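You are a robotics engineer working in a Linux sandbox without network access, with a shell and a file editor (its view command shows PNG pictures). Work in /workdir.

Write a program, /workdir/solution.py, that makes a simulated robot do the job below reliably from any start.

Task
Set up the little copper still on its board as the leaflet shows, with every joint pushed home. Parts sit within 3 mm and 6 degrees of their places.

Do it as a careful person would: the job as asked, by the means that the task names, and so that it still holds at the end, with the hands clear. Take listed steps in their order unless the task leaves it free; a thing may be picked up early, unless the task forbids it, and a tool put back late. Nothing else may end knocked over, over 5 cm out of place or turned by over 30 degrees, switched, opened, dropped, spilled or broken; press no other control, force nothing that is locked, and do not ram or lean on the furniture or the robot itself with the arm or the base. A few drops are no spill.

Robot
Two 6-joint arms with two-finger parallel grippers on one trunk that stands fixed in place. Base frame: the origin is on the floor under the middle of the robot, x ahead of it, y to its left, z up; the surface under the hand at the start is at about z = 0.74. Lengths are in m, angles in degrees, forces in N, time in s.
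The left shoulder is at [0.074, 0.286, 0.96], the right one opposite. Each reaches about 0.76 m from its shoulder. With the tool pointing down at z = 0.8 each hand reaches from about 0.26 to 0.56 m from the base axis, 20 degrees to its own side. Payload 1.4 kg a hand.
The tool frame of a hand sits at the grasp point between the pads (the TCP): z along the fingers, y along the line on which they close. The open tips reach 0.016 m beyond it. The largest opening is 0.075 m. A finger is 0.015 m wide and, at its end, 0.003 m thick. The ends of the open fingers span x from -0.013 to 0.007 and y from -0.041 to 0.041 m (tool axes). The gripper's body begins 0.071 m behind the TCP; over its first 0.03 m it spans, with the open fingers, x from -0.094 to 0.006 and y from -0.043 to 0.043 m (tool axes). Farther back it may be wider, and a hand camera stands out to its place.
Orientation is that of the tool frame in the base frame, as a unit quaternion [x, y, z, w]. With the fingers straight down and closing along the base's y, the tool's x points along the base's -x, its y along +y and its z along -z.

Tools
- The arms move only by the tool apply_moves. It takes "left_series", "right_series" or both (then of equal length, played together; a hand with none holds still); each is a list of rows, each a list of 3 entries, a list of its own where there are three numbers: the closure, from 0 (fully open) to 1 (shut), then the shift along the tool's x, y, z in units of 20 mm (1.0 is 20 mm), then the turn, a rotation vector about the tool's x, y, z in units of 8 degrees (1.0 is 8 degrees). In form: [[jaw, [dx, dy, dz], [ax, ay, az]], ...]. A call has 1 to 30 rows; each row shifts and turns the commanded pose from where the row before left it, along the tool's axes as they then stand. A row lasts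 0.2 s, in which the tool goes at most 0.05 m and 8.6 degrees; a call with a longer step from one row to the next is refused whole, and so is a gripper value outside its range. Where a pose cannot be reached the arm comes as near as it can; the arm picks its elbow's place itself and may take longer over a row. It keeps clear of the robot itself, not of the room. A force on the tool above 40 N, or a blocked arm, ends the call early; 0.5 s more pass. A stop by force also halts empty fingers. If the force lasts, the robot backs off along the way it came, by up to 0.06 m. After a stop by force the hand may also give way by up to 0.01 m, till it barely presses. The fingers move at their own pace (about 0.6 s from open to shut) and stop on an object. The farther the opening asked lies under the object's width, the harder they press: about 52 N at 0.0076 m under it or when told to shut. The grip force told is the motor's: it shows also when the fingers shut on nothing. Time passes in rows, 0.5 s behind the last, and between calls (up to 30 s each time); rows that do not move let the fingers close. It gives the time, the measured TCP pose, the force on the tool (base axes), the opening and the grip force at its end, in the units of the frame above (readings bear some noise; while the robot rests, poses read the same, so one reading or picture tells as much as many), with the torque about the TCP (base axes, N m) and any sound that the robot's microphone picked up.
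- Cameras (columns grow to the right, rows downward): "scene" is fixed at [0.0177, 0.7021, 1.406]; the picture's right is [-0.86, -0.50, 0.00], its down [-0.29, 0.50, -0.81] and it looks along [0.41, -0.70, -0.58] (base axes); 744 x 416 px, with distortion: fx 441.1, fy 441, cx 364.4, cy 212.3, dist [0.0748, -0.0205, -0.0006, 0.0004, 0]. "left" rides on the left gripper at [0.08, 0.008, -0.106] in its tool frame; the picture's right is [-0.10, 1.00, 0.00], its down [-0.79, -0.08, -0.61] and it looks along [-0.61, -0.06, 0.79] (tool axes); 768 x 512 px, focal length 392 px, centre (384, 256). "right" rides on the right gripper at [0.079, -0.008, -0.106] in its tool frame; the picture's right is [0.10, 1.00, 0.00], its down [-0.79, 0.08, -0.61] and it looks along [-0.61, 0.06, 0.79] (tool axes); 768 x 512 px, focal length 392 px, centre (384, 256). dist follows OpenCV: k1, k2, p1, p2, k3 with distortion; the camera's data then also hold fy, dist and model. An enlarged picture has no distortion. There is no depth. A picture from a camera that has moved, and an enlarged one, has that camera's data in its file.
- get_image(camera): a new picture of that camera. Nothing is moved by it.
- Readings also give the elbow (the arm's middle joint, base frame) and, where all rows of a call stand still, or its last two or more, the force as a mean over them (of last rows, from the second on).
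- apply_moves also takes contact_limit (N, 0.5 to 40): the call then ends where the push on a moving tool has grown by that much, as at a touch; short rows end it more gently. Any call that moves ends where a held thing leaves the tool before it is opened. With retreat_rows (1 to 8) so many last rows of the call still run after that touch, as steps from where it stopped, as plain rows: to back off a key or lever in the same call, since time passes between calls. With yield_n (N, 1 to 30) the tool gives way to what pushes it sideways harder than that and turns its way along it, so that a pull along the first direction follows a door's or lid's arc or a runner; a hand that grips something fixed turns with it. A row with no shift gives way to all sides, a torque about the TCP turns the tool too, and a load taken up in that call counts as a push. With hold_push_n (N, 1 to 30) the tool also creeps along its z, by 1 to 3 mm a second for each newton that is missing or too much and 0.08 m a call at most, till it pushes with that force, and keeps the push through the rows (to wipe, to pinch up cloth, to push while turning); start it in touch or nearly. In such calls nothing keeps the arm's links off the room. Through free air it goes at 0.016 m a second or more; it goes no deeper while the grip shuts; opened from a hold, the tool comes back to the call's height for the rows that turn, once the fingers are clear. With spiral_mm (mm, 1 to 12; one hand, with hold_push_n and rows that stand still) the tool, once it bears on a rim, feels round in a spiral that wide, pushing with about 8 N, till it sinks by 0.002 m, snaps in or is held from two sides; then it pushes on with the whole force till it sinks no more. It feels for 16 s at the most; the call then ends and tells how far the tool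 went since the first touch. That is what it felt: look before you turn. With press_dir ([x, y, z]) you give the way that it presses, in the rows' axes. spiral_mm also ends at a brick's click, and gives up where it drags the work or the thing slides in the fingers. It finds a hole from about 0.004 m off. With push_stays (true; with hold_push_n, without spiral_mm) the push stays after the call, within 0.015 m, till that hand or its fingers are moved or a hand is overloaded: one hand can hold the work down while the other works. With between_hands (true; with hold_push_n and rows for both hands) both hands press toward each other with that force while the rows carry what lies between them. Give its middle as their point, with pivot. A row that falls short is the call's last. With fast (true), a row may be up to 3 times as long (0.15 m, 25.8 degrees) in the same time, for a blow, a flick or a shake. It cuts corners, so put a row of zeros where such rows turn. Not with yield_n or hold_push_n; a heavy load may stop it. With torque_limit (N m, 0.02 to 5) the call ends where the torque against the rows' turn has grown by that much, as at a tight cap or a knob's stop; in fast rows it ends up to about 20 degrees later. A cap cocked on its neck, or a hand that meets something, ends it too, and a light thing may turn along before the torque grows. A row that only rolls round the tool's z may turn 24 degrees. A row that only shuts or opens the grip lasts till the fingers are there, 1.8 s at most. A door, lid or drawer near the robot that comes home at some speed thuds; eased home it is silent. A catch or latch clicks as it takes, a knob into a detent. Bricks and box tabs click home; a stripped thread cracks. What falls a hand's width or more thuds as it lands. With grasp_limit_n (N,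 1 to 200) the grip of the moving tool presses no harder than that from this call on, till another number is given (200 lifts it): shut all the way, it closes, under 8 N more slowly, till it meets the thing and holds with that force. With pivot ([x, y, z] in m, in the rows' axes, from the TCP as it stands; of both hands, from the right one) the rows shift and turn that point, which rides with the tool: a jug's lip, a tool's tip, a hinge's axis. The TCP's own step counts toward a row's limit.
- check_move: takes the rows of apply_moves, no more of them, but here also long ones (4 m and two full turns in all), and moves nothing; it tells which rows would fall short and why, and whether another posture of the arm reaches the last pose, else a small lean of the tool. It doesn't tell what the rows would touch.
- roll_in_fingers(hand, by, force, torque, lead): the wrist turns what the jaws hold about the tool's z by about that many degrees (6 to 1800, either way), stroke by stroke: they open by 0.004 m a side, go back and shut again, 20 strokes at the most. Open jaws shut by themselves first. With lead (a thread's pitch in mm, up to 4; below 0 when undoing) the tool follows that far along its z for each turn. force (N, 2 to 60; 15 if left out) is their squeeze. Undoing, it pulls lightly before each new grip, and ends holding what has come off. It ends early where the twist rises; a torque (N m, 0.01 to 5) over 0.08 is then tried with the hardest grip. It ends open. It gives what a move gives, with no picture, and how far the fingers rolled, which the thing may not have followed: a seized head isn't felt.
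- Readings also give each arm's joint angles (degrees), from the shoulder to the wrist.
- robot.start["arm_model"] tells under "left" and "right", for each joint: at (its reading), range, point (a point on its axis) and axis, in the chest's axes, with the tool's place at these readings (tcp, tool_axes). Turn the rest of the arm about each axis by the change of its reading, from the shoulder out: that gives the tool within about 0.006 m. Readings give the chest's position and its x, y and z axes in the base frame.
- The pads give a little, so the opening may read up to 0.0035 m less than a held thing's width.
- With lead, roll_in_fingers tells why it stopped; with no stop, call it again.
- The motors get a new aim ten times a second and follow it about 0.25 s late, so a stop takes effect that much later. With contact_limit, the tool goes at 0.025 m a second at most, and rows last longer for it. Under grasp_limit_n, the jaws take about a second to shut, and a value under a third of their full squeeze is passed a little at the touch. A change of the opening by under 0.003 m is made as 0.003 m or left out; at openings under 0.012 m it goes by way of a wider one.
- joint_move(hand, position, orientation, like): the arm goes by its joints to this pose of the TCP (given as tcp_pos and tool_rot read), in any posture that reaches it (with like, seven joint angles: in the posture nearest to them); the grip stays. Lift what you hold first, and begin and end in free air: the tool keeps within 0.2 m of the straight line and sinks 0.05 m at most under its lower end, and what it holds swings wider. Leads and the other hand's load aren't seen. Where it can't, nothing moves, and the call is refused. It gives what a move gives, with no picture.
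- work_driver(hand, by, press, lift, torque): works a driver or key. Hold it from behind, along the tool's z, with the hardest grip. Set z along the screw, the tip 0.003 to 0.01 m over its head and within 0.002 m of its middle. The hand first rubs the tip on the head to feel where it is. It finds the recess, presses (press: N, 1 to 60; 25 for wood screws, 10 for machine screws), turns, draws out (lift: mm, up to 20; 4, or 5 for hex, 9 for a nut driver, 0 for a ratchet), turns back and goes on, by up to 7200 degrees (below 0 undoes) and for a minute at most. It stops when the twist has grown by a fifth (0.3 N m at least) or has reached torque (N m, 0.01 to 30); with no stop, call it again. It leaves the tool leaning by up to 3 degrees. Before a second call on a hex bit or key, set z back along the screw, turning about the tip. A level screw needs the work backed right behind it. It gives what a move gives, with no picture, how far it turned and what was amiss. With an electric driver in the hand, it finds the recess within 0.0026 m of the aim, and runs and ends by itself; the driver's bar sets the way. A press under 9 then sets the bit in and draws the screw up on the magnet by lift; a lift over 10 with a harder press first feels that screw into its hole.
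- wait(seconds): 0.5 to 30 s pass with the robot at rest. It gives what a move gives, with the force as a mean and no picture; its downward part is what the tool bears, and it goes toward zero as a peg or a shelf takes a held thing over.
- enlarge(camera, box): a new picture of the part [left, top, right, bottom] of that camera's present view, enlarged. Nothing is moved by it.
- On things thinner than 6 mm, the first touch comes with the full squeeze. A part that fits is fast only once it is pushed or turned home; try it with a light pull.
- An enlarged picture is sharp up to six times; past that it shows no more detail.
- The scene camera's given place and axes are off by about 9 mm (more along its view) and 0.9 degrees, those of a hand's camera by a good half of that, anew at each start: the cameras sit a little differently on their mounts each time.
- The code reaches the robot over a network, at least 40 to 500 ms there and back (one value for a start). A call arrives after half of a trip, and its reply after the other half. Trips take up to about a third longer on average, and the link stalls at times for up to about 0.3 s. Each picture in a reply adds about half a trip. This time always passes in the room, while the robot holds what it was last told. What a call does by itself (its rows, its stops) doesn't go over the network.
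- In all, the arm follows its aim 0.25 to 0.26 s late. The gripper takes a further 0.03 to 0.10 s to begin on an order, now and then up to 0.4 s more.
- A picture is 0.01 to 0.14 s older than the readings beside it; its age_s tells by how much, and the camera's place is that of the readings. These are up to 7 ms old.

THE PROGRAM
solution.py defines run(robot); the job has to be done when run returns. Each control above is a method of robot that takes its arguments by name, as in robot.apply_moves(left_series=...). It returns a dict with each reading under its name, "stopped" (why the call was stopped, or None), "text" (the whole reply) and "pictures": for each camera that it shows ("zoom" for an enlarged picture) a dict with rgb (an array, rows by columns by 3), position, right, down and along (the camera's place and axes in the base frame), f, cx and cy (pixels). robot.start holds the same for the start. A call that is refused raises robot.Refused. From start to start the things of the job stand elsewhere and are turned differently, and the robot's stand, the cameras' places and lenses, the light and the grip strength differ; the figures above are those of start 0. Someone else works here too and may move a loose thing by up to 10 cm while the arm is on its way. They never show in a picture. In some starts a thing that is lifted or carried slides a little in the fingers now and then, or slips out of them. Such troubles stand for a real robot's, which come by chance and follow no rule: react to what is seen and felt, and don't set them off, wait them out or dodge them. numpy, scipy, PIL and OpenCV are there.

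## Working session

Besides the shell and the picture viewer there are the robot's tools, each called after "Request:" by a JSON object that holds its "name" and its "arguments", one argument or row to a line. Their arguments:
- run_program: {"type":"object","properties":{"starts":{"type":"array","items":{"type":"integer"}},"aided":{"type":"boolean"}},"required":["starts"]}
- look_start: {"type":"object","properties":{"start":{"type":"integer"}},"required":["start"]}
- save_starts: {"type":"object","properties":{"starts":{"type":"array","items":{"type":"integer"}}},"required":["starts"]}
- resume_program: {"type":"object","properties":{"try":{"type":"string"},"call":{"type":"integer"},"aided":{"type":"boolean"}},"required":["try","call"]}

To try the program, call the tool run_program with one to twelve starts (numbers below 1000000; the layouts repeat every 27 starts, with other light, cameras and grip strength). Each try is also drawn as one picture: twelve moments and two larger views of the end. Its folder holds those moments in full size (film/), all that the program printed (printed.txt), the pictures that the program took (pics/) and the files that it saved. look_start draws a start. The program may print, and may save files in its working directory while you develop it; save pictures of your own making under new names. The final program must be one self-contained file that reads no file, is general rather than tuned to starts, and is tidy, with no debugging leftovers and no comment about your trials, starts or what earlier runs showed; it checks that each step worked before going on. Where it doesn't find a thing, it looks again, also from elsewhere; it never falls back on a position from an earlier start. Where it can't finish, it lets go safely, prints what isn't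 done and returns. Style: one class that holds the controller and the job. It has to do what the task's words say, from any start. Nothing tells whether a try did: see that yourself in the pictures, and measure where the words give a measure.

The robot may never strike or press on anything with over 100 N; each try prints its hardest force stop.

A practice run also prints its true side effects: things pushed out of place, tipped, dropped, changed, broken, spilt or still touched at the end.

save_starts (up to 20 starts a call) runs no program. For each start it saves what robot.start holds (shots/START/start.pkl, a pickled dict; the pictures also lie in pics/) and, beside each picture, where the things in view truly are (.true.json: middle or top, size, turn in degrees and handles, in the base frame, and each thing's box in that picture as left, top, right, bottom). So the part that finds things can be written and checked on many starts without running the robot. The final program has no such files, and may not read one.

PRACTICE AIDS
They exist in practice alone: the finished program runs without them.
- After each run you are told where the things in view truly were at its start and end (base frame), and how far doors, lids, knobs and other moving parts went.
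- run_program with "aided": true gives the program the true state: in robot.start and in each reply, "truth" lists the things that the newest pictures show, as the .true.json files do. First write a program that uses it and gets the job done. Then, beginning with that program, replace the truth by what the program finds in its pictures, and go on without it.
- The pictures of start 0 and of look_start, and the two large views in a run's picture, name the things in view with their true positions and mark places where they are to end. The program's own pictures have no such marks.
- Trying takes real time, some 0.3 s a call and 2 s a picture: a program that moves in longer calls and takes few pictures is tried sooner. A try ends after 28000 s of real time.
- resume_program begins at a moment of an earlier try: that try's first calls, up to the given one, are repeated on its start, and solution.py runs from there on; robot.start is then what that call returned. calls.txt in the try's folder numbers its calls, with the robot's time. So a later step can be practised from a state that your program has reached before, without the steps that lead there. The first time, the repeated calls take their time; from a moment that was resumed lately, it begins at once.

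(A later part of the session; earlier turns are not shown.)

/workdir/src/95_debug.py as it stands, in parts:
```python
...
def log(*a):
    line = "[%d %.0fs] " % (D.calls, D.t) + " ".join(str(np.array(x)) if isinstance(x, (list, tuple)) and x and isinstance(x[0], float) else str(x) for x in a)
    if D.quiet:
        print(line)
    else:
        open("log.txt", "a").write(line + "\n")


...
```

```bash
cd /workdir; cat src/95_debug.py dev/build.py dev/common.py dev/t_plan.py dev/surveys.py dev/t.py; sed -n 50,75p src/50_arm.py; ls runs dev
```

```text
#DBG<
import os, pickle, time, traceback
np.set_printoptions(precision=2, suppress=True, linewidth=200)
NAMES = {'still board': 'board', 'spirit burner': 'burner', 'iron furnace': 'furnace', 'copper boiler': 'boiler', 'herb sieve': 'sieve', 'copper dome': 'dome', 'tasting cup': 'cup', 'tub stand': 'stand', 'cooling tub': 'tub', 'copper worm': 'worm', 'swan neck': 'neck', 'thermometer': 'thermometer', 'pipe holder': 'pipe holder', 'thermometer holder': 'block', 'leaflet': 'leaflet'}
D = Rec(calls=0, truth={}, t=0, looks=0, tape=[], quiet=False, draw=True, t0=time.time(), pics=0, push=[])


def log(*a):
    line = "[%d %.0fs] " % (D.calls, D.t) + " ".join(str(np.array(x)) if isinstance(x, (list, tuple)) and x and isinstance(x[0], float) else str(x) for x in a)
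    if D.quiet:
        print(line)
    else:
        open("log.txt", "a").write(line + "\n")


def dbg_call(B, control, arguments, reply):
    D.calls += 1
    D.t = reply.get("t", D.t)
    for t in reply.get("truth") or []:
        if t["centre"][1] > -0.8 or t["name"] != "leaflet":
            D.truth[NAMES.get(t["name"], t["name"])] = dict(t, call=D.calls)
    if not D.quiet:
        D.tape.append((control, {k: v for k, v in arguments.items() if "series" not in k},
                       {**{k: v for k, v in reply.items() if k != "pictures"},
                        "pictures": {c: {k: v for k, v in p.items() if k != "rgb"} for c, p in (reply.get("pictures") or {}).items()}}))
    extra = [l for l in reply["text"].splitlines() if not l.startswith(("t:", "left_", "right_", "chest", "truth", "picture", "left joints", "right joints", "stops so far", "stopped in"))]
    if control in ("apply_moves", "wait") and (reply["stopped"] or extra):
        log("   call", control, {k: v for k, v in arguments.items() if "series" not in k}, "stopped:", (reply["stopped"] or "")[:110], "|", " / ".join(extra)[:400])


def dbg_draw(view, things, scale=1.0):
    im = np.uint8(255 * (np.clip(view.image[..., ::-1], 0, 255) / 255) ** 0.75)
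    im[view.hidden > 0] = im[view.hidden > 0] // 2 + np.uint8([0, 0, 40])
    im = cv2.resize(im, None, fx=scale, fy=scale, interpolation=cv2.INTER_CUBIC)
    near = {n: b for n, b in things.items() if in_sight(view, n, b.pose)}
    for n, b in near.items():
        e = visible_edges(view, n, b.pose, [(m, c.pose, 2e-4) for m, c in near.items() if m != n])
        if len(e.index):
            for p, r in zip((edges_in_view(view, e, b.pose)[0] + .5) * scale - .5, e.rim):
                cv2.circle(im, tuple(int(v) for v in np.round(p * 16)), 11, (0, 255, 0) if r else (255, 0, 255), -1, cv2.LINE_AA, 4)
    return im


def dbg_tile(ims, cols, out):
    w, h = max(i.shape[1] for i in ims), max(i.shape[0] for i in ims)
    W = np.zeros((h * ((len(ims) + cols - 1) // cols), w * cols, 3), np.uint8)
    for k, i in enumerate(ims):
        W[k // cols * h:k // cols * h + i.shape[0], k % cols * w:k % cols * w + i.shape[1]] = i
    cv2.imwrite(out, W, [cv2.IMWRITE_JPEG_QUALITY, 85])


def dbg_truth(B, name):
    t, b = D.truth.get(name), D.truth.get("board")
    if not t or not b:
        return ""
    rel = rot(2, -b["yaw"] * DEG) @ (np.array(t["centre"]) - b["centre"]) * 1000
    est = ""
    if name in B.things:
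        c = apply(inverse(B.things["board"].pose) @ B.things[name].pose, shape_of(name).middle[None])[0] * 1000
        est = " est %s lean %.1f" % (c[:2], lean_of(B.things[name].pose) / DEG)
    return "TRUE(%d) %s rel %s z %s tilt %s yaw %s%s" % (t["call"], name, rel[:2], (np.array(t["foot_top_z"]) - .74) * 1000, t["tilt"], t["yaw"], est)


def dbg_look(B, arms, views, things, support):
    D.looks += 1
    text = " ".join("%s:%.0f/%.2f" % (n[:4], *backing(support, n)) for n in things if backing(support, n)[0] > 20)
    log("look %d" % D.looks, [a.hand for a in arms], text)
    for a in arms:
        d = difference(a.tool.pose, a.tool.mean)
        log("     ", a.hand, "surprise", d[:3] * 1000, d[3:] / DEG, "F", a.force, "w %.1f" % (a.width * 1000))
        if a.holds:
            th = B.things[a.holds]
            d = difference(inverse(a.tool.pose) @ th.pose, th.mean)
            log("      grip change", d[:3] * 1000, d[3:] / DEG, "sd", np.sqrt(np.diag(th.cov))[:3] * 1000, np.sqrt(np.diag(th.cov))[3:] / DEG, dbg_truth(B, a.holds))
    if D.draw:
        dbg_tile([dbg_draw(v, things) for v in views], 2 if len(views) > 1 else 1, "look%03d.jpg" % D.looks)


def dbg_plan(B, name, best, cost, legs, count):
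    t0, t1 = B.things[name].pose @ best.twin @ best.grasp.frame, best.goal @ best.grasp.frame
    log("plan", name, best.arm.hand, "seat" if best.at_seat else "table", "cost %.2f legs %d its %d" % (cost, len(legs), count), "grasp", best.grasp.middle * 1000, "w %.0f" % (best.grasp.width * 1000),
        "tilt %.0f" % (np.arccos(-t0[2, 2]) / DEG), "q", backward(best.arm.hand, t0)[0].round(2) / DEG // 1, "->", backward(best.arm.hand, t1)[0] / DEG // 1, "goal", best.goal[:3, 3], "lean %.0f" % (lean_of(best.goal) / DEG))


def dbg_find(B, views):
    for n, t in D.truth.items():
        frame = standing(*t["centre"][:2], t["yaw"] * DEG, t["foot_top_z"][0] - .74)
        if n in SHAPES and n != "leaflet":
            B.things[n] = on_table(frame, 2 * MM, 1 * DEG)
        else:
            log("other", t)
    B.bulk = [("leaflet", standing(*D.truth["leaflet"]["centre"][:2], D.truth["leaflet"]["yaw"] * DEG))] if "leaflet" in D.truth else []
    B.bulk += [("bottle", standing(*t["centre"][:2])) for n, t in D.truth.items() if "bottle" in n]
    for view in views:
        aim(view, B.things, 50, 4)
        view.grain = None
    B.adjust(views, (8, 6, 4, 3, 2, 1.5))
    support = B.adjust(views, (4, 3, 2, 1.5))
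    B.remember(B.things, support)
    dbg_tile([dbg_draw(v, {**B.things, **{n + str(i): body(f) for i, (n, f) in enumerate(B.bulk)}}, 0.66) for v in views], 4, "survey.jpg")
    log("missing", [n for n in [*PARTS, *FIXTURES] if n not in D.truth])


def dbg_height(B, name, goal):
    d = difference(B.things[name].pose, B.aligned(name, B.seat_of(name), goal))
    return "off %s %s" % (d[:3] * 1000, d[3:] / DEG)


def dbg_insert(B, arm, name, goal, arms, zone):
    focus = np.vstack([zone, apply(goal, shape_of(name).coarse)])
    stop = B.slide(arm, B.tool_at(arm, shifted(goal, -3 * MM * UP)), 0.003, contact_limit=5)
    log("touch", bool(stop), dbg_height(B, name, goal), arm.force)
    arm.bears = True
    B.things[name].prior = GRIP_DOUBT / 4
    B.look(arms, focus)
    log("seen", dbg_height(B, name, goal))
    if PARTS[name].push:
        first = arm.reading
        for k in range(12):
            target = shifted(arm.command, -2.5 * MM * UP)
            if B.play(arm, np.array([arm.command, target, target, target, target])):
                break
            r = D.tape[-1][2]
            B.call("get_image", camera=arms[0].hand)
            d, e = difference(arm.command, arm.reading), difference(arm.reading, first)
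            log("PUSH", k, "cmd-read", d[:3] * 1000, d[3:] / DEG, "moved", e[:3] * 1000, e[3:] / DEG, "F", arm.force, "M", r[arm.hand + "_moment"], dbg_truth(B, name))
            D.push.append((arm.hand, name, arm.command, arm.reading, arm.q, arm.force, r[arm.hand + "_moment"]))
            if norm(arm.force) > 33:
                break
        for k in range(3):
            B.play(arm, np.array([arm.command, arm.reading, arm.reading, arm.reading]))
            log("unload", arm.force, difference(arm.reading, first)[:3] * 1000)
        B.things[name].prior = GRIP_DOUBT
        B.look(arms, focus)
        log("seen", dbg_height(B, name, goal))
    arm.bears = False
    B.let_go(arm)
    B.things[name] = body(B.aligned(name, B.seat_of(name), goal), spread(1 * MM, 2 * DEG, 3 * MM), B.things[PARTS[name].base])
    B.look(arms, focus)
    log("released", dbg_height(B, name, goal), dbg_truth(B, name))
    B.things[name] = body(B.things[name].pose, spread(0.5 * MM, 0.3 * DEG), B.things[PARTS[name].base])
    B.seated.append(name)


def dbg_save(B, name):
    if not D.quiet:
        log("===== %s (resume at call %d)" % (name, D.calls))
        pickle.dump(({k: v for k, v in vars(B).items() if k != "robot"}, D.truth, D.calls, D.looks), open("state_%s.pkl" % name, "wb"))


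def dbg_resume(B):
    if "RESUME" not in globals():
        return False
    import base64, zlib
    state, D.truth, D.calls, D.looks = pickle.loads(zlib.decompress(base64.b64decode(RESUME)))
    vars(B).update(state)
    return True


def dbg_run(B):
    try:
        B.work()
    except Exception:
        log(traceback.format_exc())
        print(traceback.format_exc()[-600:])
    pickle.dump(D.push, open("push.pkl", "wb"))
    log("end; real %.0f s, cpu %.0f s" % (time.time() - D.t0, time.process_time()))
    pickle.dump((D.tape, {k: v for k, v in B.robot.start.items() if k != "pictures"}, {c: {k: v for k, v in p.items() if k != "rgb"} for c, p in B.robot.start["pictures"].items()}), open("tape.pkl", "wb"))
#DBG>
import glob,sys,re
def source(debug=True,extra=None,upto='99'):
    out=''
    for f in sorted(glob.glob('/workdir/src/*.py')):
        if f.split('/')[-1][:2]<=upto: out+=open(f).read()
    if not debug:
        out=re.sub(r'(?ms)^[ ]*#DBG<\n.*?#DBG>\n','',out)
        out=''.join(l for l in out.splitlines(True) if not l.rstrip().endswith('#DBG'))
    if extra: out+='\n'+open(extra).read()
    return out
def load(upto='99',extra=None):
    import importlib.util
    import os
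    p=f'/tmp/sol_{os.getpid()}.py';open(p,'w').write(source(True,extra,upto))
    sp=importlib.util.spec_from_file_location('sol',p);m=importlib.util.module_from_spec(sp);sp.loader.exec_module(m);return m
if __name__=='__main__':
    a=sys.argv[1:]
    text=source('final' not in a,next((x for x in a if x.endswith('.py')),None))
    for x in a:
        if x.endswith('.pkl'):
            import base64,zlib
            text+='\nRESUME=%r\n'%base64.b64encode(zlib.compress(open(x,'rb').read()))
    open('/workdir/solution.py','w').write(text)
import sys,json,glob,time,pickle,os; sys.path.insert(0,'/workdir/dev')
import numpy as np,cv2
import build
from truth import truth
S=build.load()
np.set_printoptions(precision=2,suppress=True,linewidth=170)
NAMES={'still board':'board','spirit burner':'burner','iron furnace':'furnace','copper boiler':'boiler','herb sieve':'sieve','copper dome':'dome','tasting cup':'cup','tub stand':'stand','cooling tub':'tub','copper worm':'worm','swan neck':'neck','thermometer':'thermometer','pipe holder':'pipe holder','thermometer holder':'block','leaflet':'leaflet'}
def pic(f):
    d=json.load(open(f[:-4]+'.json'));d['rgb']=cv2.imread(f)[...,::-1].copy();return d
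def true_poses(s):
    out={}
    for n,t in truth(s).items():
        if n in NAMES and NAMES[n] in S.SHAPES:
            out[NAMES[n]]=S.standing(*t['centre'][:2],np.radians(t['yaw']),t['foot_top_z'][0]-.74)
    return out
def tile(ims,cols,out):
    w=max(i.shape[1] for i in ims);h=max(i.shape[0] for i in ims)
    W=np.zeros((h*((len(ims)+cols-1)//cols),w*cols,3),np.uint8)
    for k,i in enumerate(ims): W[k//cols*h:k//cols*h+i.shape[0],k%cols*w:k%cols*w+i.shape[1]]=i
    cv2.imwrite(out,W)
class Fake:
    class Refused(Exception): pass
    def __init__(s,n): s.start=pickle.load(open(f'/workdir/shots/{n}/start.pkl','rb'))
class End(BaseException): pass
class Replay:
    """Gives the replies of an earlier try in order. loose: pictures are matched in order, other calls get the readings before the next picture."""
    class Refused(Exception): pass
    def __init__(s,run,stop=None,loose=False):
        s.dir=f'/workdir/runs/{run}';s.tape,start,pics=pickle.load(open(s.dir+'/tape.pkl','rb'))
        s.files=sorted(glob.glob(s.dir+'/pics/*.png'));s.k=0;s.stop=stop;s.loose=loose
        s.start=dict(start,pictures={c:dict(p,rgb=np.zeros((512,768,3),np.uint8)) for c,p in pics.items()})
        s.files=[f for f in s.files if not f.split('/')[-1].startswith('000')]
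        s.number={};n=0
        for i,t in enumerate(s.tape):
            for c in t[2]['pictures']: s.number[i,c]=n;n+=1
        assert n==len(s.files),(n,len(s.files))
    def reply(s,i):
        r=s.tape[i][2]
        return dict(r,pictures={c:dict(p,rgb=cv2.imread(s.files[s.number[i,c]])[...,::-1].copy()) for c,p in r['pictures'].items()})
    def __getattr__(s,name):
        def f(**a):
            if s.k>=len(s.tape) or (s.stop and s.k>=s.stop): raise End()
            if s.loose:
                j=next((j for j in range(s.k,len(s.tape)) if s.tape[j][0] in('get_image','enlarge')),None)
                if j is None: raise End()
                if name in('get_image','enlarge'): s.k=j+1;return s.reply(j)
                i=max([i for i in range(j) if s.tape[i][2].get('left_tcp_pos') is not None],default=None)
                return dict(s.start if i is None else s.tape[i][2],pictures={},stopped=None)
            if s.tape[s.k][0]!=name: print('DIVERGED at',s.k,name,s.tape[s.k][0]);raise End()
            s.k+=1;return s.reply(s.k-1)
        return f
def replay(run,stop=None,loose=False,draw=False):
    S.D.quiet=True;S.D.draw=draw;B=S.StillBuilder(Replay(run,stop,loose))
    try: B.work()
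    except End: pass
    except Exception:
        import traceback;traceback.print_exc()
    return B
from common import *
S.D.quiet=True
def scene(s):
    B=S.StillBuilder(Fake(s));T=true_poses(s)
    if os.path.exists('/workdir/dev/T%d.pkl'%s): T=pickle.load(open('/workdir/dev/T%d.pkl'%s,'rb'))
    B.things={n:S.on_table(M) for n,M in T.items() if n in S.PARTS or n in S.FIXTURES};B.bulk=[('leaflet',T['leaflet'])] if 'leaflet' in T else []
    return B
def route(B,n,show=False):
    out=[];t=time.time()
    S.dbg_plan=lambda B,name,best,cost,legs,count:out.append('%s%.1f/%d/%d'%(best.arm.hand[0],cost,len(legs),count)+('(%.0f)'%(S.lean_of(best.goal)/S.DEG) if not best.at_seat else ''))
    for k in range(5):
        try: p=B.plan(n)
        except S.Trouble as e: out.append('FAIL');break
        B.things[n]=S.on_table(S.shifted(p.goal,-0.01*S.UP*(n=='neck')))
        if p.at_seat: break
    return '>'.join(out)+(' [%.0fs]'%(time.time()-t) if time.time()-t>4 else '')
if __name__=='__main__':
  for s in map(int,sys.argv[1:]):
    B=scene(s);line=[]
    for n in S.PARTS:
        if n in B.things: line.append(n[:4]+' '+route(B,n))
        B.things[n]=S.on_table(B.seat_of(n))
    print(s,'; '.join(line),flush=True)
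"""Survey views from tapes, with the truth at the end of the survey."""
from common import *
RUNS={s:'013_start%d/'%s for s in (1,2,3,4,6,8,11,12,13,16,17,19)}
RUNS.update({0:'012_start0/',7:'012_start7/',15:'012_start15/',9:'011_start9/'})
def load(s):
    S.D.quiet=True;keep=S.log;S.log=lambda *a:None;S.D.truth={}
    B=S.StillBuilder(Replay(RUNS[s],loose=True))
    B.follow=lambda arm,q:B.call('wait');B.park=lambda arm:B.call('wait')
    views=B.survey();S.log=keep
    del B.follow,B.park
    T={n:S.standing(*t['centre'][:2],t['yaw']*S.DEG,t['foot_top_z'][0]-.74) for n,t in S.D.truth.items()}
    return B,views,T
from surveys import *
for s in map(int,sys.argv[1:]):
    B,views,T=load(s);t=time.time();print('== start',s)
    B.find_things(views);print('%.1f s'%(time.time()-t))
    A=T['board']@S.inverse(B.things['board'].pose)
    print('  ERR',' '.join('%s %.1f'%(n[:5],S.norm((A@b.pose)[:2,3]-T[n][:2,3])*1000)+('/%.0f'%(S.wrap(S.yaw_of(A@b.pose)-S.yaw_of(T[n]))/S.DEG) if n in S.SYMMETRY else '') for n,b in B.things.items() if n in T),'MISSING',[n for n in [*S.PARTS,*S.FIXTURES] if n not in B.things])
    np.set_printoptions(precision=3)
    print('  true bulk',[((S.inverse(A)@M)[:2,3],round(S.yaw_of(S.inverse(A)@M)/S.DEG)) for n,M in T.items() if 'bottle' in n or n=='leaflet'])
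    pickle.dump((B.bulk,B.things,B.arms),open('/tmp/found%d.pkl'%s,'wb')) if 0 else 0
        joints.append(joints[-1] + length * (np.sin(angle)[..., None] * plane[..., 0] + np.cos(angle)[..., None] * UP))
    axes = plane @ rot(1, pitch) @ rot(2, side * (q[..., 4] - np.pi / 2)) @ rot(0, -side * q[..., 5]) @ TOOL_AHEAD
    return pose(axes, joints[3] + axes @ WRIST_TO_TCP), np.stack(joints, -2)


def backward(hand, tool):
    """Joint angles for tool poses, and the room (radians) left to the nearest limit; below 0 is out of reach."""
    side = SIDE[hand]
    wrist = tool[..., :3, 3] - tool[..., :3, :3] @ WRIST_TO_TCP - arm_foot(hand)
    heading = np.arctan2(wrist[..., 1], wrist[..., 0])
    a = rot(2, -heading) @ tool[..., :3, :3] @ TOOL_AHEAD.T
    pitch = wrap(np.arctan2(-a[..., 2, 0], a[..., 0, 0]) - np.pi / 2) + np.pi / 2
    sway, roll = np.arcsin(np.clip(a[..., 1, 0], -1, 1)), np.arctan2(-a[..., 1, 2], a[..., 1, 1])
    x = norm(wrist[..., :2]) - 0.02 - WRIST_LINK * np.cos(pitch)
    z = wrist[..., 2] + WRIST_LINK * np.sin(pitch)
    cos = (x * x + z * z - UPPER_ARM ** 2 - FOREARM ** 2) / (2 * UPPER_ARM * FOREARM)
    bend = np.arccos(np.clip(cos, -1, 1))
    upper = np.arctan2(x, z) - np.arctan2(FOREARM * np.sin(bend), UPPER_ARM + FOREARM * np.cos(bend))
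    elbow = bend + ELBOW_SET
    q = np.stack([-side * heading, upper, elbow, pitch - upper - elbow + np.pi / 2, np.pi / 2 + side * sway, -side * roll], -1)
    room = np.minimum(q - JOINT_LOW, JOINT_HIGH - q).min(-1)
    room = np.minimum(room, np.minimum(bend / 3, (70 * DEG - abs(sway))))
    room = np.minimum(room, (norm(wrist[..., :2]) - 0.05) * 5)
    return q, np.where(abs(cos) < 1, room, -1.0)


dev:
T0.pkl
T1.pkl
T11.pkl
T12.pkl
T13.pkl
T15.pkl
T16.pkl
T17.pkl
T19.pkl
T2.pkl
T3.pkl
T4.pkl
T6.pkl
T7.pkl
T8.pkl
T9.pkl
build.py
collect.py
common.py
grab.py
hough.py
kin0.py
ortho.py
plot_layouts.py
poses15.pkl
poses5.pkl
poses9.pkl
r1.py
r2.py
r_finger.py
r_show.py
r_survey.py
refine.py
sheet.py
show_hand.py
show_parts.py
surveys.py
t.py
t2.py
t_arm.py
t_cover.py
t_finger.py
t_gp.py
t_plan.py
t_poses.py
t_scene.py
t_why.py
truth.py

runs:
002_start1
003_start0
004_start0
005_start0
005_start11
005_start16
005_start5
006_start0
007_start9
008_start9
009_start15
009_start5
009_start9
010_start9
011_start9
012_start0
012_start15
012_start7
013_start1
013_start11
013_start12
013_start13
013_start16
013_start17
013_start19
013_start2
013_start3
013_start4
013_start6
013_start8
```

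View /workdir/start0/pics/000_scene.png

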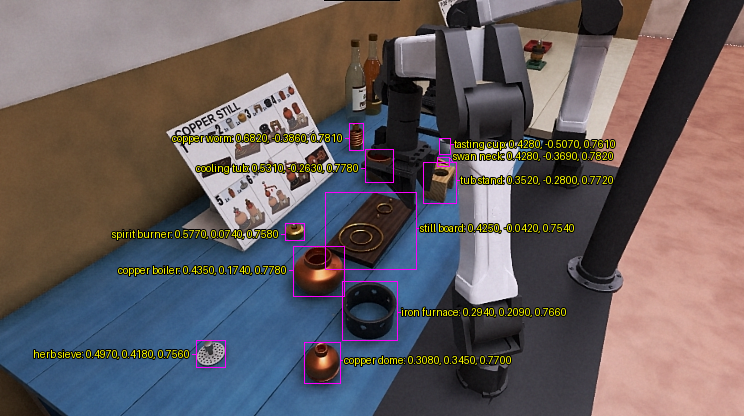

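```bash
cd /workdir; grep -E "=====|plan|gripped|touch|released|seen|line up|call|end;" runs/012_start15/log.txt | cut -c1-230 | head -120; ls shots/11 shots/11/pics; cat dev/t_why.py
```

```text
[50 84s] other {'name': 'leaflet', 'centre': [0.783, 0.149, 0.873], 'size': [0.42, 0.193, 0.265], 'yaw': -91.0, 'tilt': 0, 'foot_top_z': [0.74, 1.005], 'call': 40}
[50 84s] other {'name': 'white cachaca bottle', 'centre': [0.845, -0.47, 0.877], 'size': [0.072, 0.072, 0.275], 'yaw': -90.0, 'tilt': 0, 'foot_top_z': [0.74, 1.015], 'call': 46}
[50 84s] other {'name': 'aged cachaca bottle', 'centre': [0.83, -0.56, 0.877], 'size': [0.072, 0.072, 0.275], 'yaw': -75.0, 'tilt': 0, 'foot_top_z': [0.74, 1.015], 'call': 46}
[50 84s] ===== cup (resume at call 50)
[50 84s] plan cup right seat cost 0.03 grasp [ 0.  0. 36.] w 40 tilt 20 q [ 10.   8. 147.   4.  91.   2.] -> [32. 47. 79. 33. 90.  2.] goal [ 0.48 -0.04  0.76]
[62 107s] gripped cup width 38.2 of 40.5 [0.1  0.06 0.42 3.42 1.32 0.03]
[73 124s] line up cup h 35 miss [-1.17 -0.23  1.72] [ 0.18 -0.1  -0.04]
[84 134s] line up cup h 10 miss [0.05 0.1  3.04] [ 0.07 -0.35  0.26]
[91 138s] line up cup h 10 miss [0.83 0.21 1.75] [-0.06  0.1  -0.19]
[95 145s]    call apply_moves {'contact_limit': 5} stopped: stopped in row 7 (right hand): the force on the tool changed by as much as was asked; the commanded pose now l | 
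[95 145s] touch True off [ 0.    0.38 -0.14] [-0.02  0.01 -0.18] [2.6 1.8 2. ]
[99 145s] seen off [ 0.49  0.57 -0.04] [ 0.14 -0.67 -0.19]
[105 149s] released off [ 0.17  0.67 -1.38] [ 0.03 -0.24  0.01] TRUE(105) cup rel [65. -0.] z [18. 60.] tilt 0 yaw -79.0 est [64.34  0.08] lean 0.3
[105 149s] ===== burner (resume at call 105)
[105 149s] plan burner left seat cost 0.95 grasp [ 0.  0. 14.] w 44 tilt 0 q [-19.  65.  52.  61.  89.  -0.] -> [ 27.  63.  52.  63.  90. -13.] goal [0.48 0.09 0.76]
[118 176s] gripped burner width 42.8 of 44.0 [ 0.14  0.16 -0.56 -0.21 -1.11 -4.84]
[132 199s] line up burner h 35 miss [ 0.8   0.52 -0.56] [-0.05  0.   -0.02]
[143 209s] line up burner h 10 miss [-0.2   0.16  0.29] [-0.    0.01  0.07]
[144 211s]    call apply_moves {'contact_limit': 5} stopped: stopped in row 4 (left hand): the force on the tool changed by as much as was asked; the commanded pose now li | 
[144 211s] touch True off [-0.49  0.55  7.24] [-0.   -0.01  0.03] [ 1.1 -1.  -1.8]
[148 211s] seen off [-0.53  0.64  7.34] [-0.03 -0.    0.03]
[154 215s] released off [-0.66 -0.03 -0.45] [ 0.09 -0.07 -0.01] TRUE(154) burner rel [-65.  -1.] z [18. 53.] tilt 0 yaw -83.0 est [-64.94  -0.68] lean 0.2
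[154 215s] ===== stand (resume at call 154)
[154 215s] plan stand right seat cost 0.37 grasp [ 0.  0. 58.] w 58 tilt 20 q [ 59.  53.  66.  41.  81. -24.] -> [ 30.  50.  67.  51.  72. -59.] goal [ 0.47 -0.04  0.76]
[164 235s] gripped stand width 57.5 of 58.0 [ 0.32  0.12 -0.75  1.58  2.85 -3.11]
[176 255s] line up stand h 65 miss [ 0.2  -0.21  0.65] [-0.06  0.12 -0.06]
[187 267s] line up stand h 14 miss [-1.16 -0.69 -1.8 ] [-0.01  0.34 -0.28]
[191 273s]    call apply_moves {'contact_limit': 5} stopped: stopped in row 6 (right hand): the force on the tool changed by as much as was asked; the commanded pose now l | 
[191 273s] touch True off [-0.04 -0.09  6.54] [ 0.01  0.06 -0.14] [ 1.5  1.3 -0.9]
[195 273s] seen off [ 0.28 -0.55  6.36] [ 0.05 -0.02 -0.03]
[201 277s] released off [-0.32 -0.14 -0.45] [ 0.14 -0.06 -0.02] TRUE(201) stand rel [65. -0.] z [18. 82.] tilt 0 yaw -90.0 est [65.22 -0.35] lean 0.1
[201 277s] ===== furnace (resume at call 201)
[201 277s] plan furnace left seat cost 0.01 grasp [ 0.  47.5 47. ] w 7 tilt 10 q [-10.  26. 116.  26.  89.  -3.] -> [20. 48. 73. 48. 89.  0.] goal [0.48 0.09 0.76]
[214 300s] gripped furnace width 7.3 of 7.0 [ 0.55 -0.21 -0.42 -0.96 -1.17 -0.56]
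[227 323s] line up furnace h 58 miss [-0.17 -0.5   0.76] [-0.44 -0.11 -0.23]
[236 332s] line up furnace h 10 miss [0.13 0.35 0.78] [-0.08 -0.01 -0.06]
[240 339s]    call apply_moves {'contact_limit': 5} stopped: stopped in row 7 (left hand): the force on the tool changed by as much as was asked; the commanded pose now li | 
[240 339s] touch True off [ 0.37  0.9  -0.5 ] [ 0.03 -0.33 -0.18] [ 1.9 -0.5  0.9]
[244 339s] seen off [ 0.11  0.77 -0.44] [-0.14 -0.1  -0.27]
[250 344s] released off [ 0.05  0.46 -0.44] [-0.1  -0.03 -0.09] TRUE(250) furnace rel [-65.   0.] z [18. 70.] tilt 0 yaw -37.0 est [-65.5    0.03] lean 0.1
[250 344s] ===== tub (resume at call 250)
[250 344s] plan tub right seat cost 0.22 grasp [ 0.  36.5 72.5] w 5 tilt 40 q [19. 50. 74. 14. 93.  4.] -> [ 27.  24. 101.  13.  88.  -2.] goal [ 0.48 -0.04  0.81]
[264 367s] gripped tub width 5.5 of 5.0 [ 0.39  0.21 -0.15  0.45 -0.88  3.1 ]
[277 384s] line up tub h 32 miss [-2.17  1.25  2.07] [ 0.45  1.92 -0.23]
[284 389s] line up tub h 32 miss [ 0.21 -0.57  0.06] [-0.04 -0.39  0.69]
[295 399s] line up tub h 12 miss [-2.54  0.34 -1.46] [0.14 0.47 1.37]
[302 404s] line up tub h 12 miss [-0.07 -0.68 -0.77] [-0.02  0.23  0.3 ]
[306 411s]    call apply_moves {'contact_limit': 5} stopped: stopped in row 7 (right hand): the force on the tool changed by as much as was asked; the commanded pose now l | 
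[306 411s] touch True off [-0.5  -0.16 -0.45] [0.27 0.02 0.2 ] [-1.1  0.4  1.3]
[310 411s] seen off [-0.38 -0.27 -0.46] [ 0.11 -0.1   0.2 ]
[316 415s] released off [ 0.5  -0.58 -0.39] [ 0.08  0.02 -0.09] TRUE(316) tub rel [66. -0.] z [ 74. 151.] tilt 0 yaw -175.0 est [65.67  0.41] lean 0.2
[316 415s] ===== boiler (resume at call 316)
[316 415s] plan boiler left seat cost 0.17 grasp [ 0.  0. 70.] w 56 tilt 10 q [ 8. 59. 50. 59. 89. -2.] -> [26. 45. 62. 61. 89. -4.] goal [0.48 0.1  0.8 ]
[329 438s] gripped boiler width 54.8 of 56.0 [ 1.46 -0.42  2.52 -0.46 -7.99 -7.52]
[340 453s] line up boiler h 32 miss [-0.06  0.09  0.05] [-0.3  -0.16  0.41]
[351 464s] line up boiler h 12 miss [ 1.16 -1.11  1.64] [-0.17 -0.31  0.27]
[357 467s] line up boiler h 12 miss [-0.24 -0.2  -0.14] [-0.04  0.14  0.2 ]
[361 474s]    call apply_moves {'contact_limit': 5} stopped: stopped in row 4 (left hand): the force on the tool changed by as much as was asked; the commanded pose now li | 
[361 474s] touch True off [-0.83 -0.21  7.44] [ 0.06 -0.01  0.16] [-0.6  0.7 -4. ]
[365 474s] seen off [-1.3  -0.42  7.69] [-0.19  0.04  0.16]
[371 478s] released off [-0.12 -0.96 -1.7 ] [-0.13  0.03  0.46] TRUE(371) boiler rel [-64.   0.] z [ 60. 136.] tilt 0 yaw 161.0 est [-64.78  -0.18] lean 0.3
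[371 478s] ===== worm (resume at call 371)
[371 478s] plan worm right seat cost 0.17 grasp [ 0.  0. 75.] w 21 tilt 30 q [ -6.  24. 115.  10.  92.   4.] -> [32. 31. 83. 35. 91.  2.] goal [ 0.48 -0.04  0.83]
[384 500s] gripped worm width 20.3 of 21.0 [-0.07  0.22 -0.6   0.23  2.98 -2.11]
[395 520s] line up worm h 88 miss [1.08 0.19 0.39] [ 0.27 -0.8   0.02]
[406 532s] line up worm h 15 miss [-0.38 -0.1  -0.2 ] [-0.09  0.13 -0.02]
[407 536s]    call apply_moves {'contact_limit': 5} stopped: stopped in row 9 (right hand): the force on the tool changed by as much as was asked; the commanded pose now l | 
[407 536s] touch True off [-0.66 -0.51  0.13] [-0.    0.07  0.13] [-0.8 -0.1  0.9]
[411 536s] seen off [-1.02 -0.73  0.2 ] [-0.1   0.06  0.14]
[442 558s] seen off [0.27 0.27 0.27] [-0.19  0.68  0.14]
[448 562s] released off [0.27 0.18 0.45] [ 0.03 -0.06  0.14] TRUE(448) worm rel [64.  1.] z [ 86. 168.] tilt 0 yaw 79.0 est [65.16  0.79] lean 0.0
[448 562s] ===== sieve (resume at call 448)
[448 562s] plan sieve left seat cost 0.02 grasp [ 0.  0. 25.] w 14 tilt 10 q [-27.  31. 114.  24.  90.   2.] -> [26. 45. 60. 63. 89. -3.] goal [0.48 0.09 0.86]
[460 584s] gripped sieve width 13.0 of 14.0 [-0.29  0.89 -0.51  2.38  2.55 -1.72]
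[473 604s] line up sieve h 40 miss [0.61 0.05 0.02] [-0.77 -0.43  0.16]
[483 613s] line up sieve h 20 miss [-1.24 -0.45  0.48] [-0.18 -0.05 -0.01]
[487 619s]    call apply_moves {'contact_limit': 5} stopped: stopped in row 3 (left hand): the force on the tool changed by as much as was asked; the commanded pose now li | 
[487 619s] touch True off [-0.27  0.4  16.31] [-0.04  0.11  0.  ] [ 0.1  0.4 -0.9]
[491 619s] seen off [-0.69  0.37 16.56] [-0.8   0.34 -0.01]
[497 623s] released off [0.46 0.06 0.55] [-0.04  0.02 -0.08] TRUE(497) sieve rel [-65.   0.] z [121. 153.] tilt 0 yaw 131.0 est [-64.55  -0.07] lean 0.2
[497 623s] ===== dome (resume at call 497)
[497 623s] plan dome left seat cost 0.48 grasp [ 0.  0. 55.] w 21 tilt 20 q [-28.  53.  67.  39.  91.   2.] -> [26. 32. 72. 54. 88. -3.] goal [0.48 0.09 0.87]
[513 649s] gripped dome width 20.0 of 21.0 [-0.49 -0.98  0.99 -0.21  0.61 -4.12]
[525 667s] line up dome h 48 miss [1.22 0.11 0.05] [-0.36 -0.55  0.09]
[535 677s] line up dome h 12 miss [0.99 0.63 1.08] [0.12 0.02 0.04]
[539 683s]    call apply_moves {'contact_limit': 5} stopped: stopped in row 7 (left hand): the force on the tool changed by as much as was asked; the commanded pose now li | 
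[539 683s] touch True off [-0.24  0.45 -0.23] [-0.02 -0.03  0.11] [-3.9  1.5 -1.2]
[543 683s] seen off [-0.16  0.39 -0.3 ] [ 0.08 -0.18  0.11]
[574 705s] seen off [-0.7  -1.72  0.04] [ 0.32 -0.36 -0.2 ]
[580 709s] released off [-0.15 -0.61 -0.27] [ 0.14 -0.13  0.18] TRUE(580) dome rel [-64.   0.] z [128. 189.] tilt 0 yaw -62.0 est [-63.87  -0.18] lean 0.2
[580 709s] ===== neck (resume at call 580)
[580 709s] plan neck right seat cost 0.80 grasp [ 0.  0. 46.] w 12 tilt 50 q [  5.  22. 142. -35.  87.  -3.] -> [ 28.  39.  68.  43.  47. -52.] goal [0.48 0.03 0.9 ]
[592 732s] gripped neck width 11.0 of 12.0 [ 0.56 -0.09  0.17 -1.67 -5.48  2.6 ]
[605 751s] line up neck h 36 miss [ 1.25 -0.94  0.3 ] [ 0.89 -0.93  0.13]
[612 756s] line up neck h 36 miss [0.6  0.17 0.69] [ 0.01 -0.1   0.06]
[623 766s] line up neck h 16 miss [ 0.36  0.03 -0.1 ] [ 0.04 -0.12 -0.18]
[624 768s]    call apply_moves {'contact_limit': 5} stopped: stopped in row 5 (right hand): the force on the tool changed by as much as was asked; the commanded pose now l | 
[624 768s] touch True off [-0.21 -0.41 11.4 ] [-0.15  0.23  0.15] [-2.2 -0.6 -1.3]
[628 768s] seen off [-0.29 -0.53 11.26] [-0.17  0.9  -0.09]
[659 791s] seen off [0.05 4.35 0.51] [-0.44  0.97  0.52]
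[665 795s] released off [-0.28 -0.09  0.22] [-0.04 -0.04 -0.15] TRUE(665) neck rel [0. 1.] z [156. 229.] tilt 0 yaw -90.0 est [0.1  0.21] lean 0.1
[665 795s] ===== thermometer (resume at call 665)
[665 795s] plan thermometer left seat cost 0.17 grasp [ 0.   0.  18.5] w 30 tilt 30 q [ 51.  37. 111.   1.  87.  -4.] -> [28. 25. 75. 48. 89. -1.] goal [0.48 0.07 0.96]
[680 819s] gripped thermometer width 28.5 of 30.0 [ 0.54  0.18 -0.74  3.19 -0.11  3.43]
[694 839s] line up thermometer h 36 miss [1.63 0.27 1.38] [-0.16  0.08  0.05]
[701 844s] line up thermometer h 36 miss [-1.06 -0.05 -1.56] [ 0.17  0.16 -0.11]
[712 854s] line up thermometer h 17 miss [-1.66  0.35 -0.31] [ 0.09  0.45 -0.21]
[719 858s] line up thermometer h 17 miss [ 0.43 -0.03  1.47] [ 0.   -0.11  0.27]
[723 864s]    call apply_moves {'contact_limit': 5} stopped: stopped in row 4 (left hand): the force on the tool changed by as much as was asked; the commanded pose now li | 
[723 864s] touch True off [ 0.48  0.17 11.61] [-0.06 -0.11  0.2 ] [ 1.4 -1.8  0. ]
[727 864s] seen off [ 0.17  0.2  11.62] [-0.18  0.21  0.21]
[758 886s] seen off [ 1.47 -0.05  3.13] [1.66 2.18 0.44]
[764 890s] released off [-0.09 -0.17 -0.03] [-0.1   0.42 -0.12] TRUE(764) thermometer rel [-43.   1.] z [216. 240.] tilt 0 yaw -108.0 est [-42.45   0.08] lean 0.2
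[766 900s] end; real 691 s, cpu 73 s
shots/11:
pics
start.pkl

shots/11/pics:
000_left.json
000_left.png
000_left.true.json
000_right.json
000_right.png
000_right.true.json
000_scene.json
000_scene.png
000_scene.true.json
from surveys import *
def scene(s):
    B,views,T=load(s);del views
    B.arms=S.StillBuilder(Fake(s)).arms
    B.things={n:S.on_table(M) for n,M in T.items() if n in S.PARTS or n in S.FIXTURES}
    B.bulk=[('leaflet',T['leaflet'])]
    return B
def upto(B,name):
    for n in S.PARTS:
        if n==name: return
        B.things[n]=S.on_table(B.seat_of(n))
if __name__=='__main__':
  for s,name in ((2,'neck'),(11,'neck'),(12,'neck'),(16,'neck'),(19,'neck'),(6,'thermometer'),(17,'thermometer'),(16,'stand')):
    B=scene(s);upto(B,name);print('==',s,name,B.things[name].pose[:2,3],round(S.yaw_of(B.things[name].pose)/S.DEG),'seat',B.seat_of(name)[:3,3],round(S.yaw_of(B.seat_of(name))/S.DEG))
    for hand,arm in B.arms.items():
        for what,o in (('start',B.options(arm,name,B.things[name].pose,S.LIFT)),('seat',B.options(arm,name,B.seat_of(name),S.PARTS[name].over,True))):
            n0=np.isfinite(o.costs).any(0).sum()
            for g in np.flatnonzero(np.isfinite(o.costs.min(0))):
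                while not o.tried[index := (o.costs[:, g].argmin(), g)]: B.try_option(o,index)
            ok=np.flatnonzero(np.isfinite(o.costs).any(0))
            print('  ',hand,what,n0,len(ok),'%.1f'%o.costs.min(),'z in part:',[tuple(int(v) for v in (o.grasps[g].frame[:3,2]*10).round()) for g in ok[::max(1,len(ok)//6)]],'x',[tuple(int(v) for v in (o.grasps[g].frame[:3,0]*10).round()) for g in ok[::max(1,len(ok)//3)]])
    try: B.plan(name)
    except S.Trouble as e: print(e)
```

```bash
cd /workdir; cat > dev/shares.py <<'EOF'
import re,sys,glob,collections,numpy as np
d=collections.defaultdict(list)
for f in sys.argv[1:]:
    for l in open(f+'/log.txt'):
        if ' look ' in l:
            for n,a,b in re.findall(r'(\w+):(\d+)/([\d.]+)',l): d[n].append((int(a),float(b)))
for n,v in d.items():
    v=np.array(v);out=[]
    for lo,hi in((50,100),(100,200),(200,400),(400,1e9)):
        s=v[(v[:,0]>=lo)&(v[:,0]<hi),1]
        out.append('%3d: %s'%(len(s),' '.join('%.2f'%x for x in np.percentile(s,[0,5,50]))) if len(s) else ' '*19)
    print(n.ljust(5),' | '.join(out))
EOF
python3 dev/shares.py runs/012_start15; grep -E "call|Trouble|Error" runs/012_start0/log.txt runs/012_start7/log.txt | grep -v contact_limit | cut -c1-420; grep -B8 -A3 "left the tool" runs/012_start*/log.txt | cut -c1-260
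```

```text
boar    4: 0.56 0.58 0.79 |                     |  12: 0.72 0.75 0.84 |  47: 0.68 0.74 0.83
boil    2: 0.69 0.69 0.71 |   5: 0.59 0.60 0.76 |   8: 0.56 0.59 0.71 |  48: 0.54 0.59 0.77
cup                       |                     |   5: 0.51 0.53 0.59 |  24: 0.47 0.53 0.59
worm    1: 0.74 0.74 0.74 |  12: 0.52 0.53 0.62 |   9: 0.64 0.66 0.74 |  22: 0.15 0.65 0.71
neck    1: 0.61 0.61 0.61 |   6: 0.71 0.71 0.73 |  24: 0.63 0.64 0.71 |  26: 0.61 0.74 0.81
ther    2: 0.71 0.71 0.74 |  14: 0.48 0.53 0.70 |   6: 0.61 0.61 0.66 |  11: 0.60 0.60 0.82
bloc                      |  16: 0.73 0.76 0.82 |   3: 0.98 0.98 0.99 |                    
pipe    9: 0.85 0.87 1.00 |   8: 0.92 0.93 0.98 |  30: 0.86 0.87 0.96 |  17: 0.94 0.94 0.95
burn                      |   3: 0.66 0.67 0.77 |   3: 0.71 0.71 0.72 |  16: 0.68 0.69 0.80
dome    1: 0.66 0.66 0.66 |  11: 0.45 0.52 0.64 |  16: 0.60 0.60 0.64 |  33: 0.50 0.62 0.79
tub     1: 0.91 0.91 0.91 |   2: 0.79 0.79 0.82 |   3: 0.78 0.78 0.81 |  58: 0.69 0.70 0.81
furn    3: 0.72 0.73 0.82 |   2: 0.49 0.52 0.74 |   5: 0.76 0.77 0.82 |  29: 0.39 0.64 0.85
stan    1: 0.98 0.98 0.98 |   9: 0.89 0.90 0.93 |   9: 0.57 0.65 0.88 |  35: 0.76 0.76 0.83
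siev                      |   9: 0.71 0.71 0.77 |                     |  11: 0.67 0.68 0.79
runs/012_start0/log.txt:[50 87s] other {'name': 'leaflet', 'centre': [0.742, -0.023, 0.873], 'size': [0.42, 0.193, 0.265], 'yaw': -88.0, 'tilt': 0, 'foot_top_z': [0.74, 1.005], 'call': 42}
runs/012_start0/log.txt:[50 87s] other {'name': 'white cachaca bottle', 'centre': [0.795, -0.57, 0.877], 'size': [0.072, 0.072, 0.275], 'yaw': -90.0, 'tilt': 0, 'foot_top_z': [0.74, 1.015], 'call': 48}
runs/012_start0/log.txt:[50 87s] other {'name': 'aged cachaca bottle', 'centre': [0.78, -0.66, 0.877], 'size': [0.072, 0.072, 0.275], 'yaw': -75.0, 'tilt': 0, 'foot_top_z': [0.74, 1.015], 'call': 48}
runs/012_start0/log.txt:[50 87s] ===== cup (resume at call 50)
runs/012_start0/log.txt:[117 163s] ===== burner (resume at call 117)
runs/012_start0/log.txt:[177 236s] ===== stand (resume at call 177)
runs/012_start0/log.txt:[227 303s] ===== furnace (resume at call 227)
runs/012_start0/log.txt:[285 375s] ===== tub (resume at call 285)
runs/012_start0/log.txt:[341 440s] ===== boiler (resume at call 341)
runs/012_start0/log.txt:[399 506s] ===== worm (resume at call 399)
runs/012_start0/log.txt:[478 594s] ===== sieve (resume at call 478)
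runs/012_start0/log.txt:[527 656s] ===== dome (resume at call 527)
runs/012_start0/log.txt:[540 679s]    call apply_moves {} stopped: stopped in row 15 (left hand): the held thing left the tool; the commanded pose is now the measured one | heard: thud
runs/012_start0/log.txt:[540 679s] Traceback (most recent call last):
runs/012_start0/log.txt:    raise Trouble(f"the {arm.holds} slipped out of the {arm.hand} hand")
runs/012_start0/log.txt:<run_path>.Trouble: the dome slipped out of the left hand
runs/012_start7/log.txt:[50 87s] other {'name': 'leaflet', 'centre': [0.709, -0.156, 0.873], 'size': [0.42, 0.193, 0.265], 'yaw': -91.0, 'tilt': 0, 'foot_top_z': [0.74, 1.005], 'call': 46}
runs/012_start7/log.txt:[50 87s] other {'name': 'white cachaca bottle', 'centre': [0.745, -0.57, 0.877], 'size': [0.072, 0.072, 0.275], 'yaw': -90.0, 'tilt': 0, 'foot_top_z': [0.74, 1.015], 'call': 48}
runs/012_start7/log.txt:[50 87s] other {'name': 'aged cachaca bottle', 'centre': [0.73, -0.66, 0.877], 'size': [0.072, 0.072, 0.275], 'yaw': -75.0, 'tilt': 0, 'foot_top_z': [0.74, 1.015], 'call': 48}
runs/012_start7/log.txt:[50 87s] ===== cup (resume at call 50)
runs/012_start7/log.txt:[59 103s] ===== burner (resume at call 59)
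runs/012_start7/log.txt:[119 171s] ===== stand (resume at call 119)
runs/012_start7/log.txt:[175 235s] ===== furnace (resume at call 175)
runs/012_start7/log.txt:[234 305s] ===== tub (resume at call 234)
runs/012_start7/log.txt:[292 370s] ===== boiler (resume at call 292)
runs/012_start7/log.txt:[306 395s]    call apply_moves {} stopped: stopped in row 9 (left hand): the held thing left the tool; the commanded pose is now the measured one | heard: thud
runs/012_start7/log.txt:[306 395s] Traceback (most recent call last):
runs/012_start7/log.txt:    raise Trouble(f"the {arm.holds} slipped out of the {arm.hand} hand")
runs/012_start7/log.txt:<run_path>.Trouble: the boiler slipped out of the left hand
runs/012_start0/log.txt-[531 666s] look 64 ['left'] boar:137/0.95 dome:916/0.78
runs/012_start0/log.txt-[531 666s]       left surprise [-0.01 -0.31 -0.46] [-0.1  -0.03 -0.01] F [0.  1.  0.7] w 36.8
runs/012_start0/log.txt-[533 668s] look 65 ['left'] boar:90/0.96 dome:990/0.73
runs/012_start0/log.txt-[533 668s]       left surprise [ 0.03 -0.04 -0.22] [-0.05 -0.01  0.01] F [-0.1 -0.4  0.3] w 36.8
runs/012_start0/log.txt-[537 674s] gripped dome width 19.8 of 21.0 [ 1.81  0.67  3.11 -0.62 -5.11  1.14]
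runs/012_start0/log.txt-[539 676s] look 66 ['left'] boar:123/0.95 dome:865/0.75
runs/012_start0/log.txt-[539 676s]       left surprise [-0.26 -0.13 -0.32] [ 0.1   0.09 -0.09] F [ 0.3 -0.2 -2.1] w 19.8
runs/012_start0/log.txt-[539 676s]       grip change [-0.89 -0.17  0.65] [ 0.12  0.01 -0.02] sd [0.18 0.15 0.31] [0.54 0.34 2.46] TRUE(539) dome rel [-392.7   -98.58] z [31. 93.] tilt 1 yaw 64.0 est [-394.51  -98.13] lean 0.6
runs/012_start0/log.txt:[540 679s]    call apply_moves {} stopped: stopped in row 15 (left hand): the held thing left the tool; the commanded pose is now the measured one | heard: thud
runs/012_start0/log.txt-[540 679s] Traceback (most recent call last):
runs/012_start0/log.txt-  File "solution.py", line 1821, in dbg_run
runs/012_start0/log.txt-    B.work()
--
runs/012_start7/log.txt-[296 380s] look 36 ['left'] boar:930/0.77 burn:207/0.86 furn:1006/0.88 boil:1396/0.86 dome:256/0.81 stan:128/0.96 tub:116/0.90
runs/012_start7/log.txt-[296 380s]       left surprise [-0.26 -1.03 -0.14] [-0.08  0.12 -0.18] F [ 0.6 -0.4  0.9] w 72.3
runs/012_start7/log.txt-[299 384s] look 37 ['left'] boar:794/0.72 burn:174/0.80 furn:761/0.92 boil:1389/0.86 dome:238/0.72 stan:68/0.76 tub:49/1.00
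runs/012_start7/log.txt-[299 384s]       left surprise [-0.11 -0.03 -0.34] [-0.02  0.03 -0.05] F [-1.6 -0.2 -0.1] w 72.3
runs/012_start7/log.txt-[303 390s] gripped boiler width 55.7 of 56.0 [ 0.14  0.47  1.8   2.34 -1.57  1.07]
runs/012_start7/log.txt-[305 392s] look 38 ['left'] boar:920/0.80 burn:200/0.84 furn:1069/0.88 boil:1179/0.79 dome:135/0.72 stan:86/0.94 tub:72/1.00
runs/012_start7/log.txt-[305 392s]       left surprise [-0.43 -0.04 -0.51] [ 0.06  0.14 -0.01] F [-0.1  0.1 -4.5] w 55.7
runs/012_start7/log.txt-[305 392s]       grip change [0.24 0.12 0.27] [-0.13  0.08  0.04] sd [0.16 0.13 0.14] [0.46 0.16 2.46] TRUE(305) boiler rel [-232.86   -0.3 ] z [ 31. 108.] tilt 0 yaw -5.0 est [-233.49    0.33] lean 0.4
runs/012_start7/log.txt:[306 395s]    call apply_moves {} stopped: stopped in row 9 (left hand): the held thing left the tool; the commanded pose is now the measured one | heard: thud
runs/012_start7/log.txt-[306 395s] Traceback (most recent call last):
runs/012_start7/log.txt-  File "solution.py", line 1821, in dbg_run
runs/012_start7/log.txt-    B.work()
```

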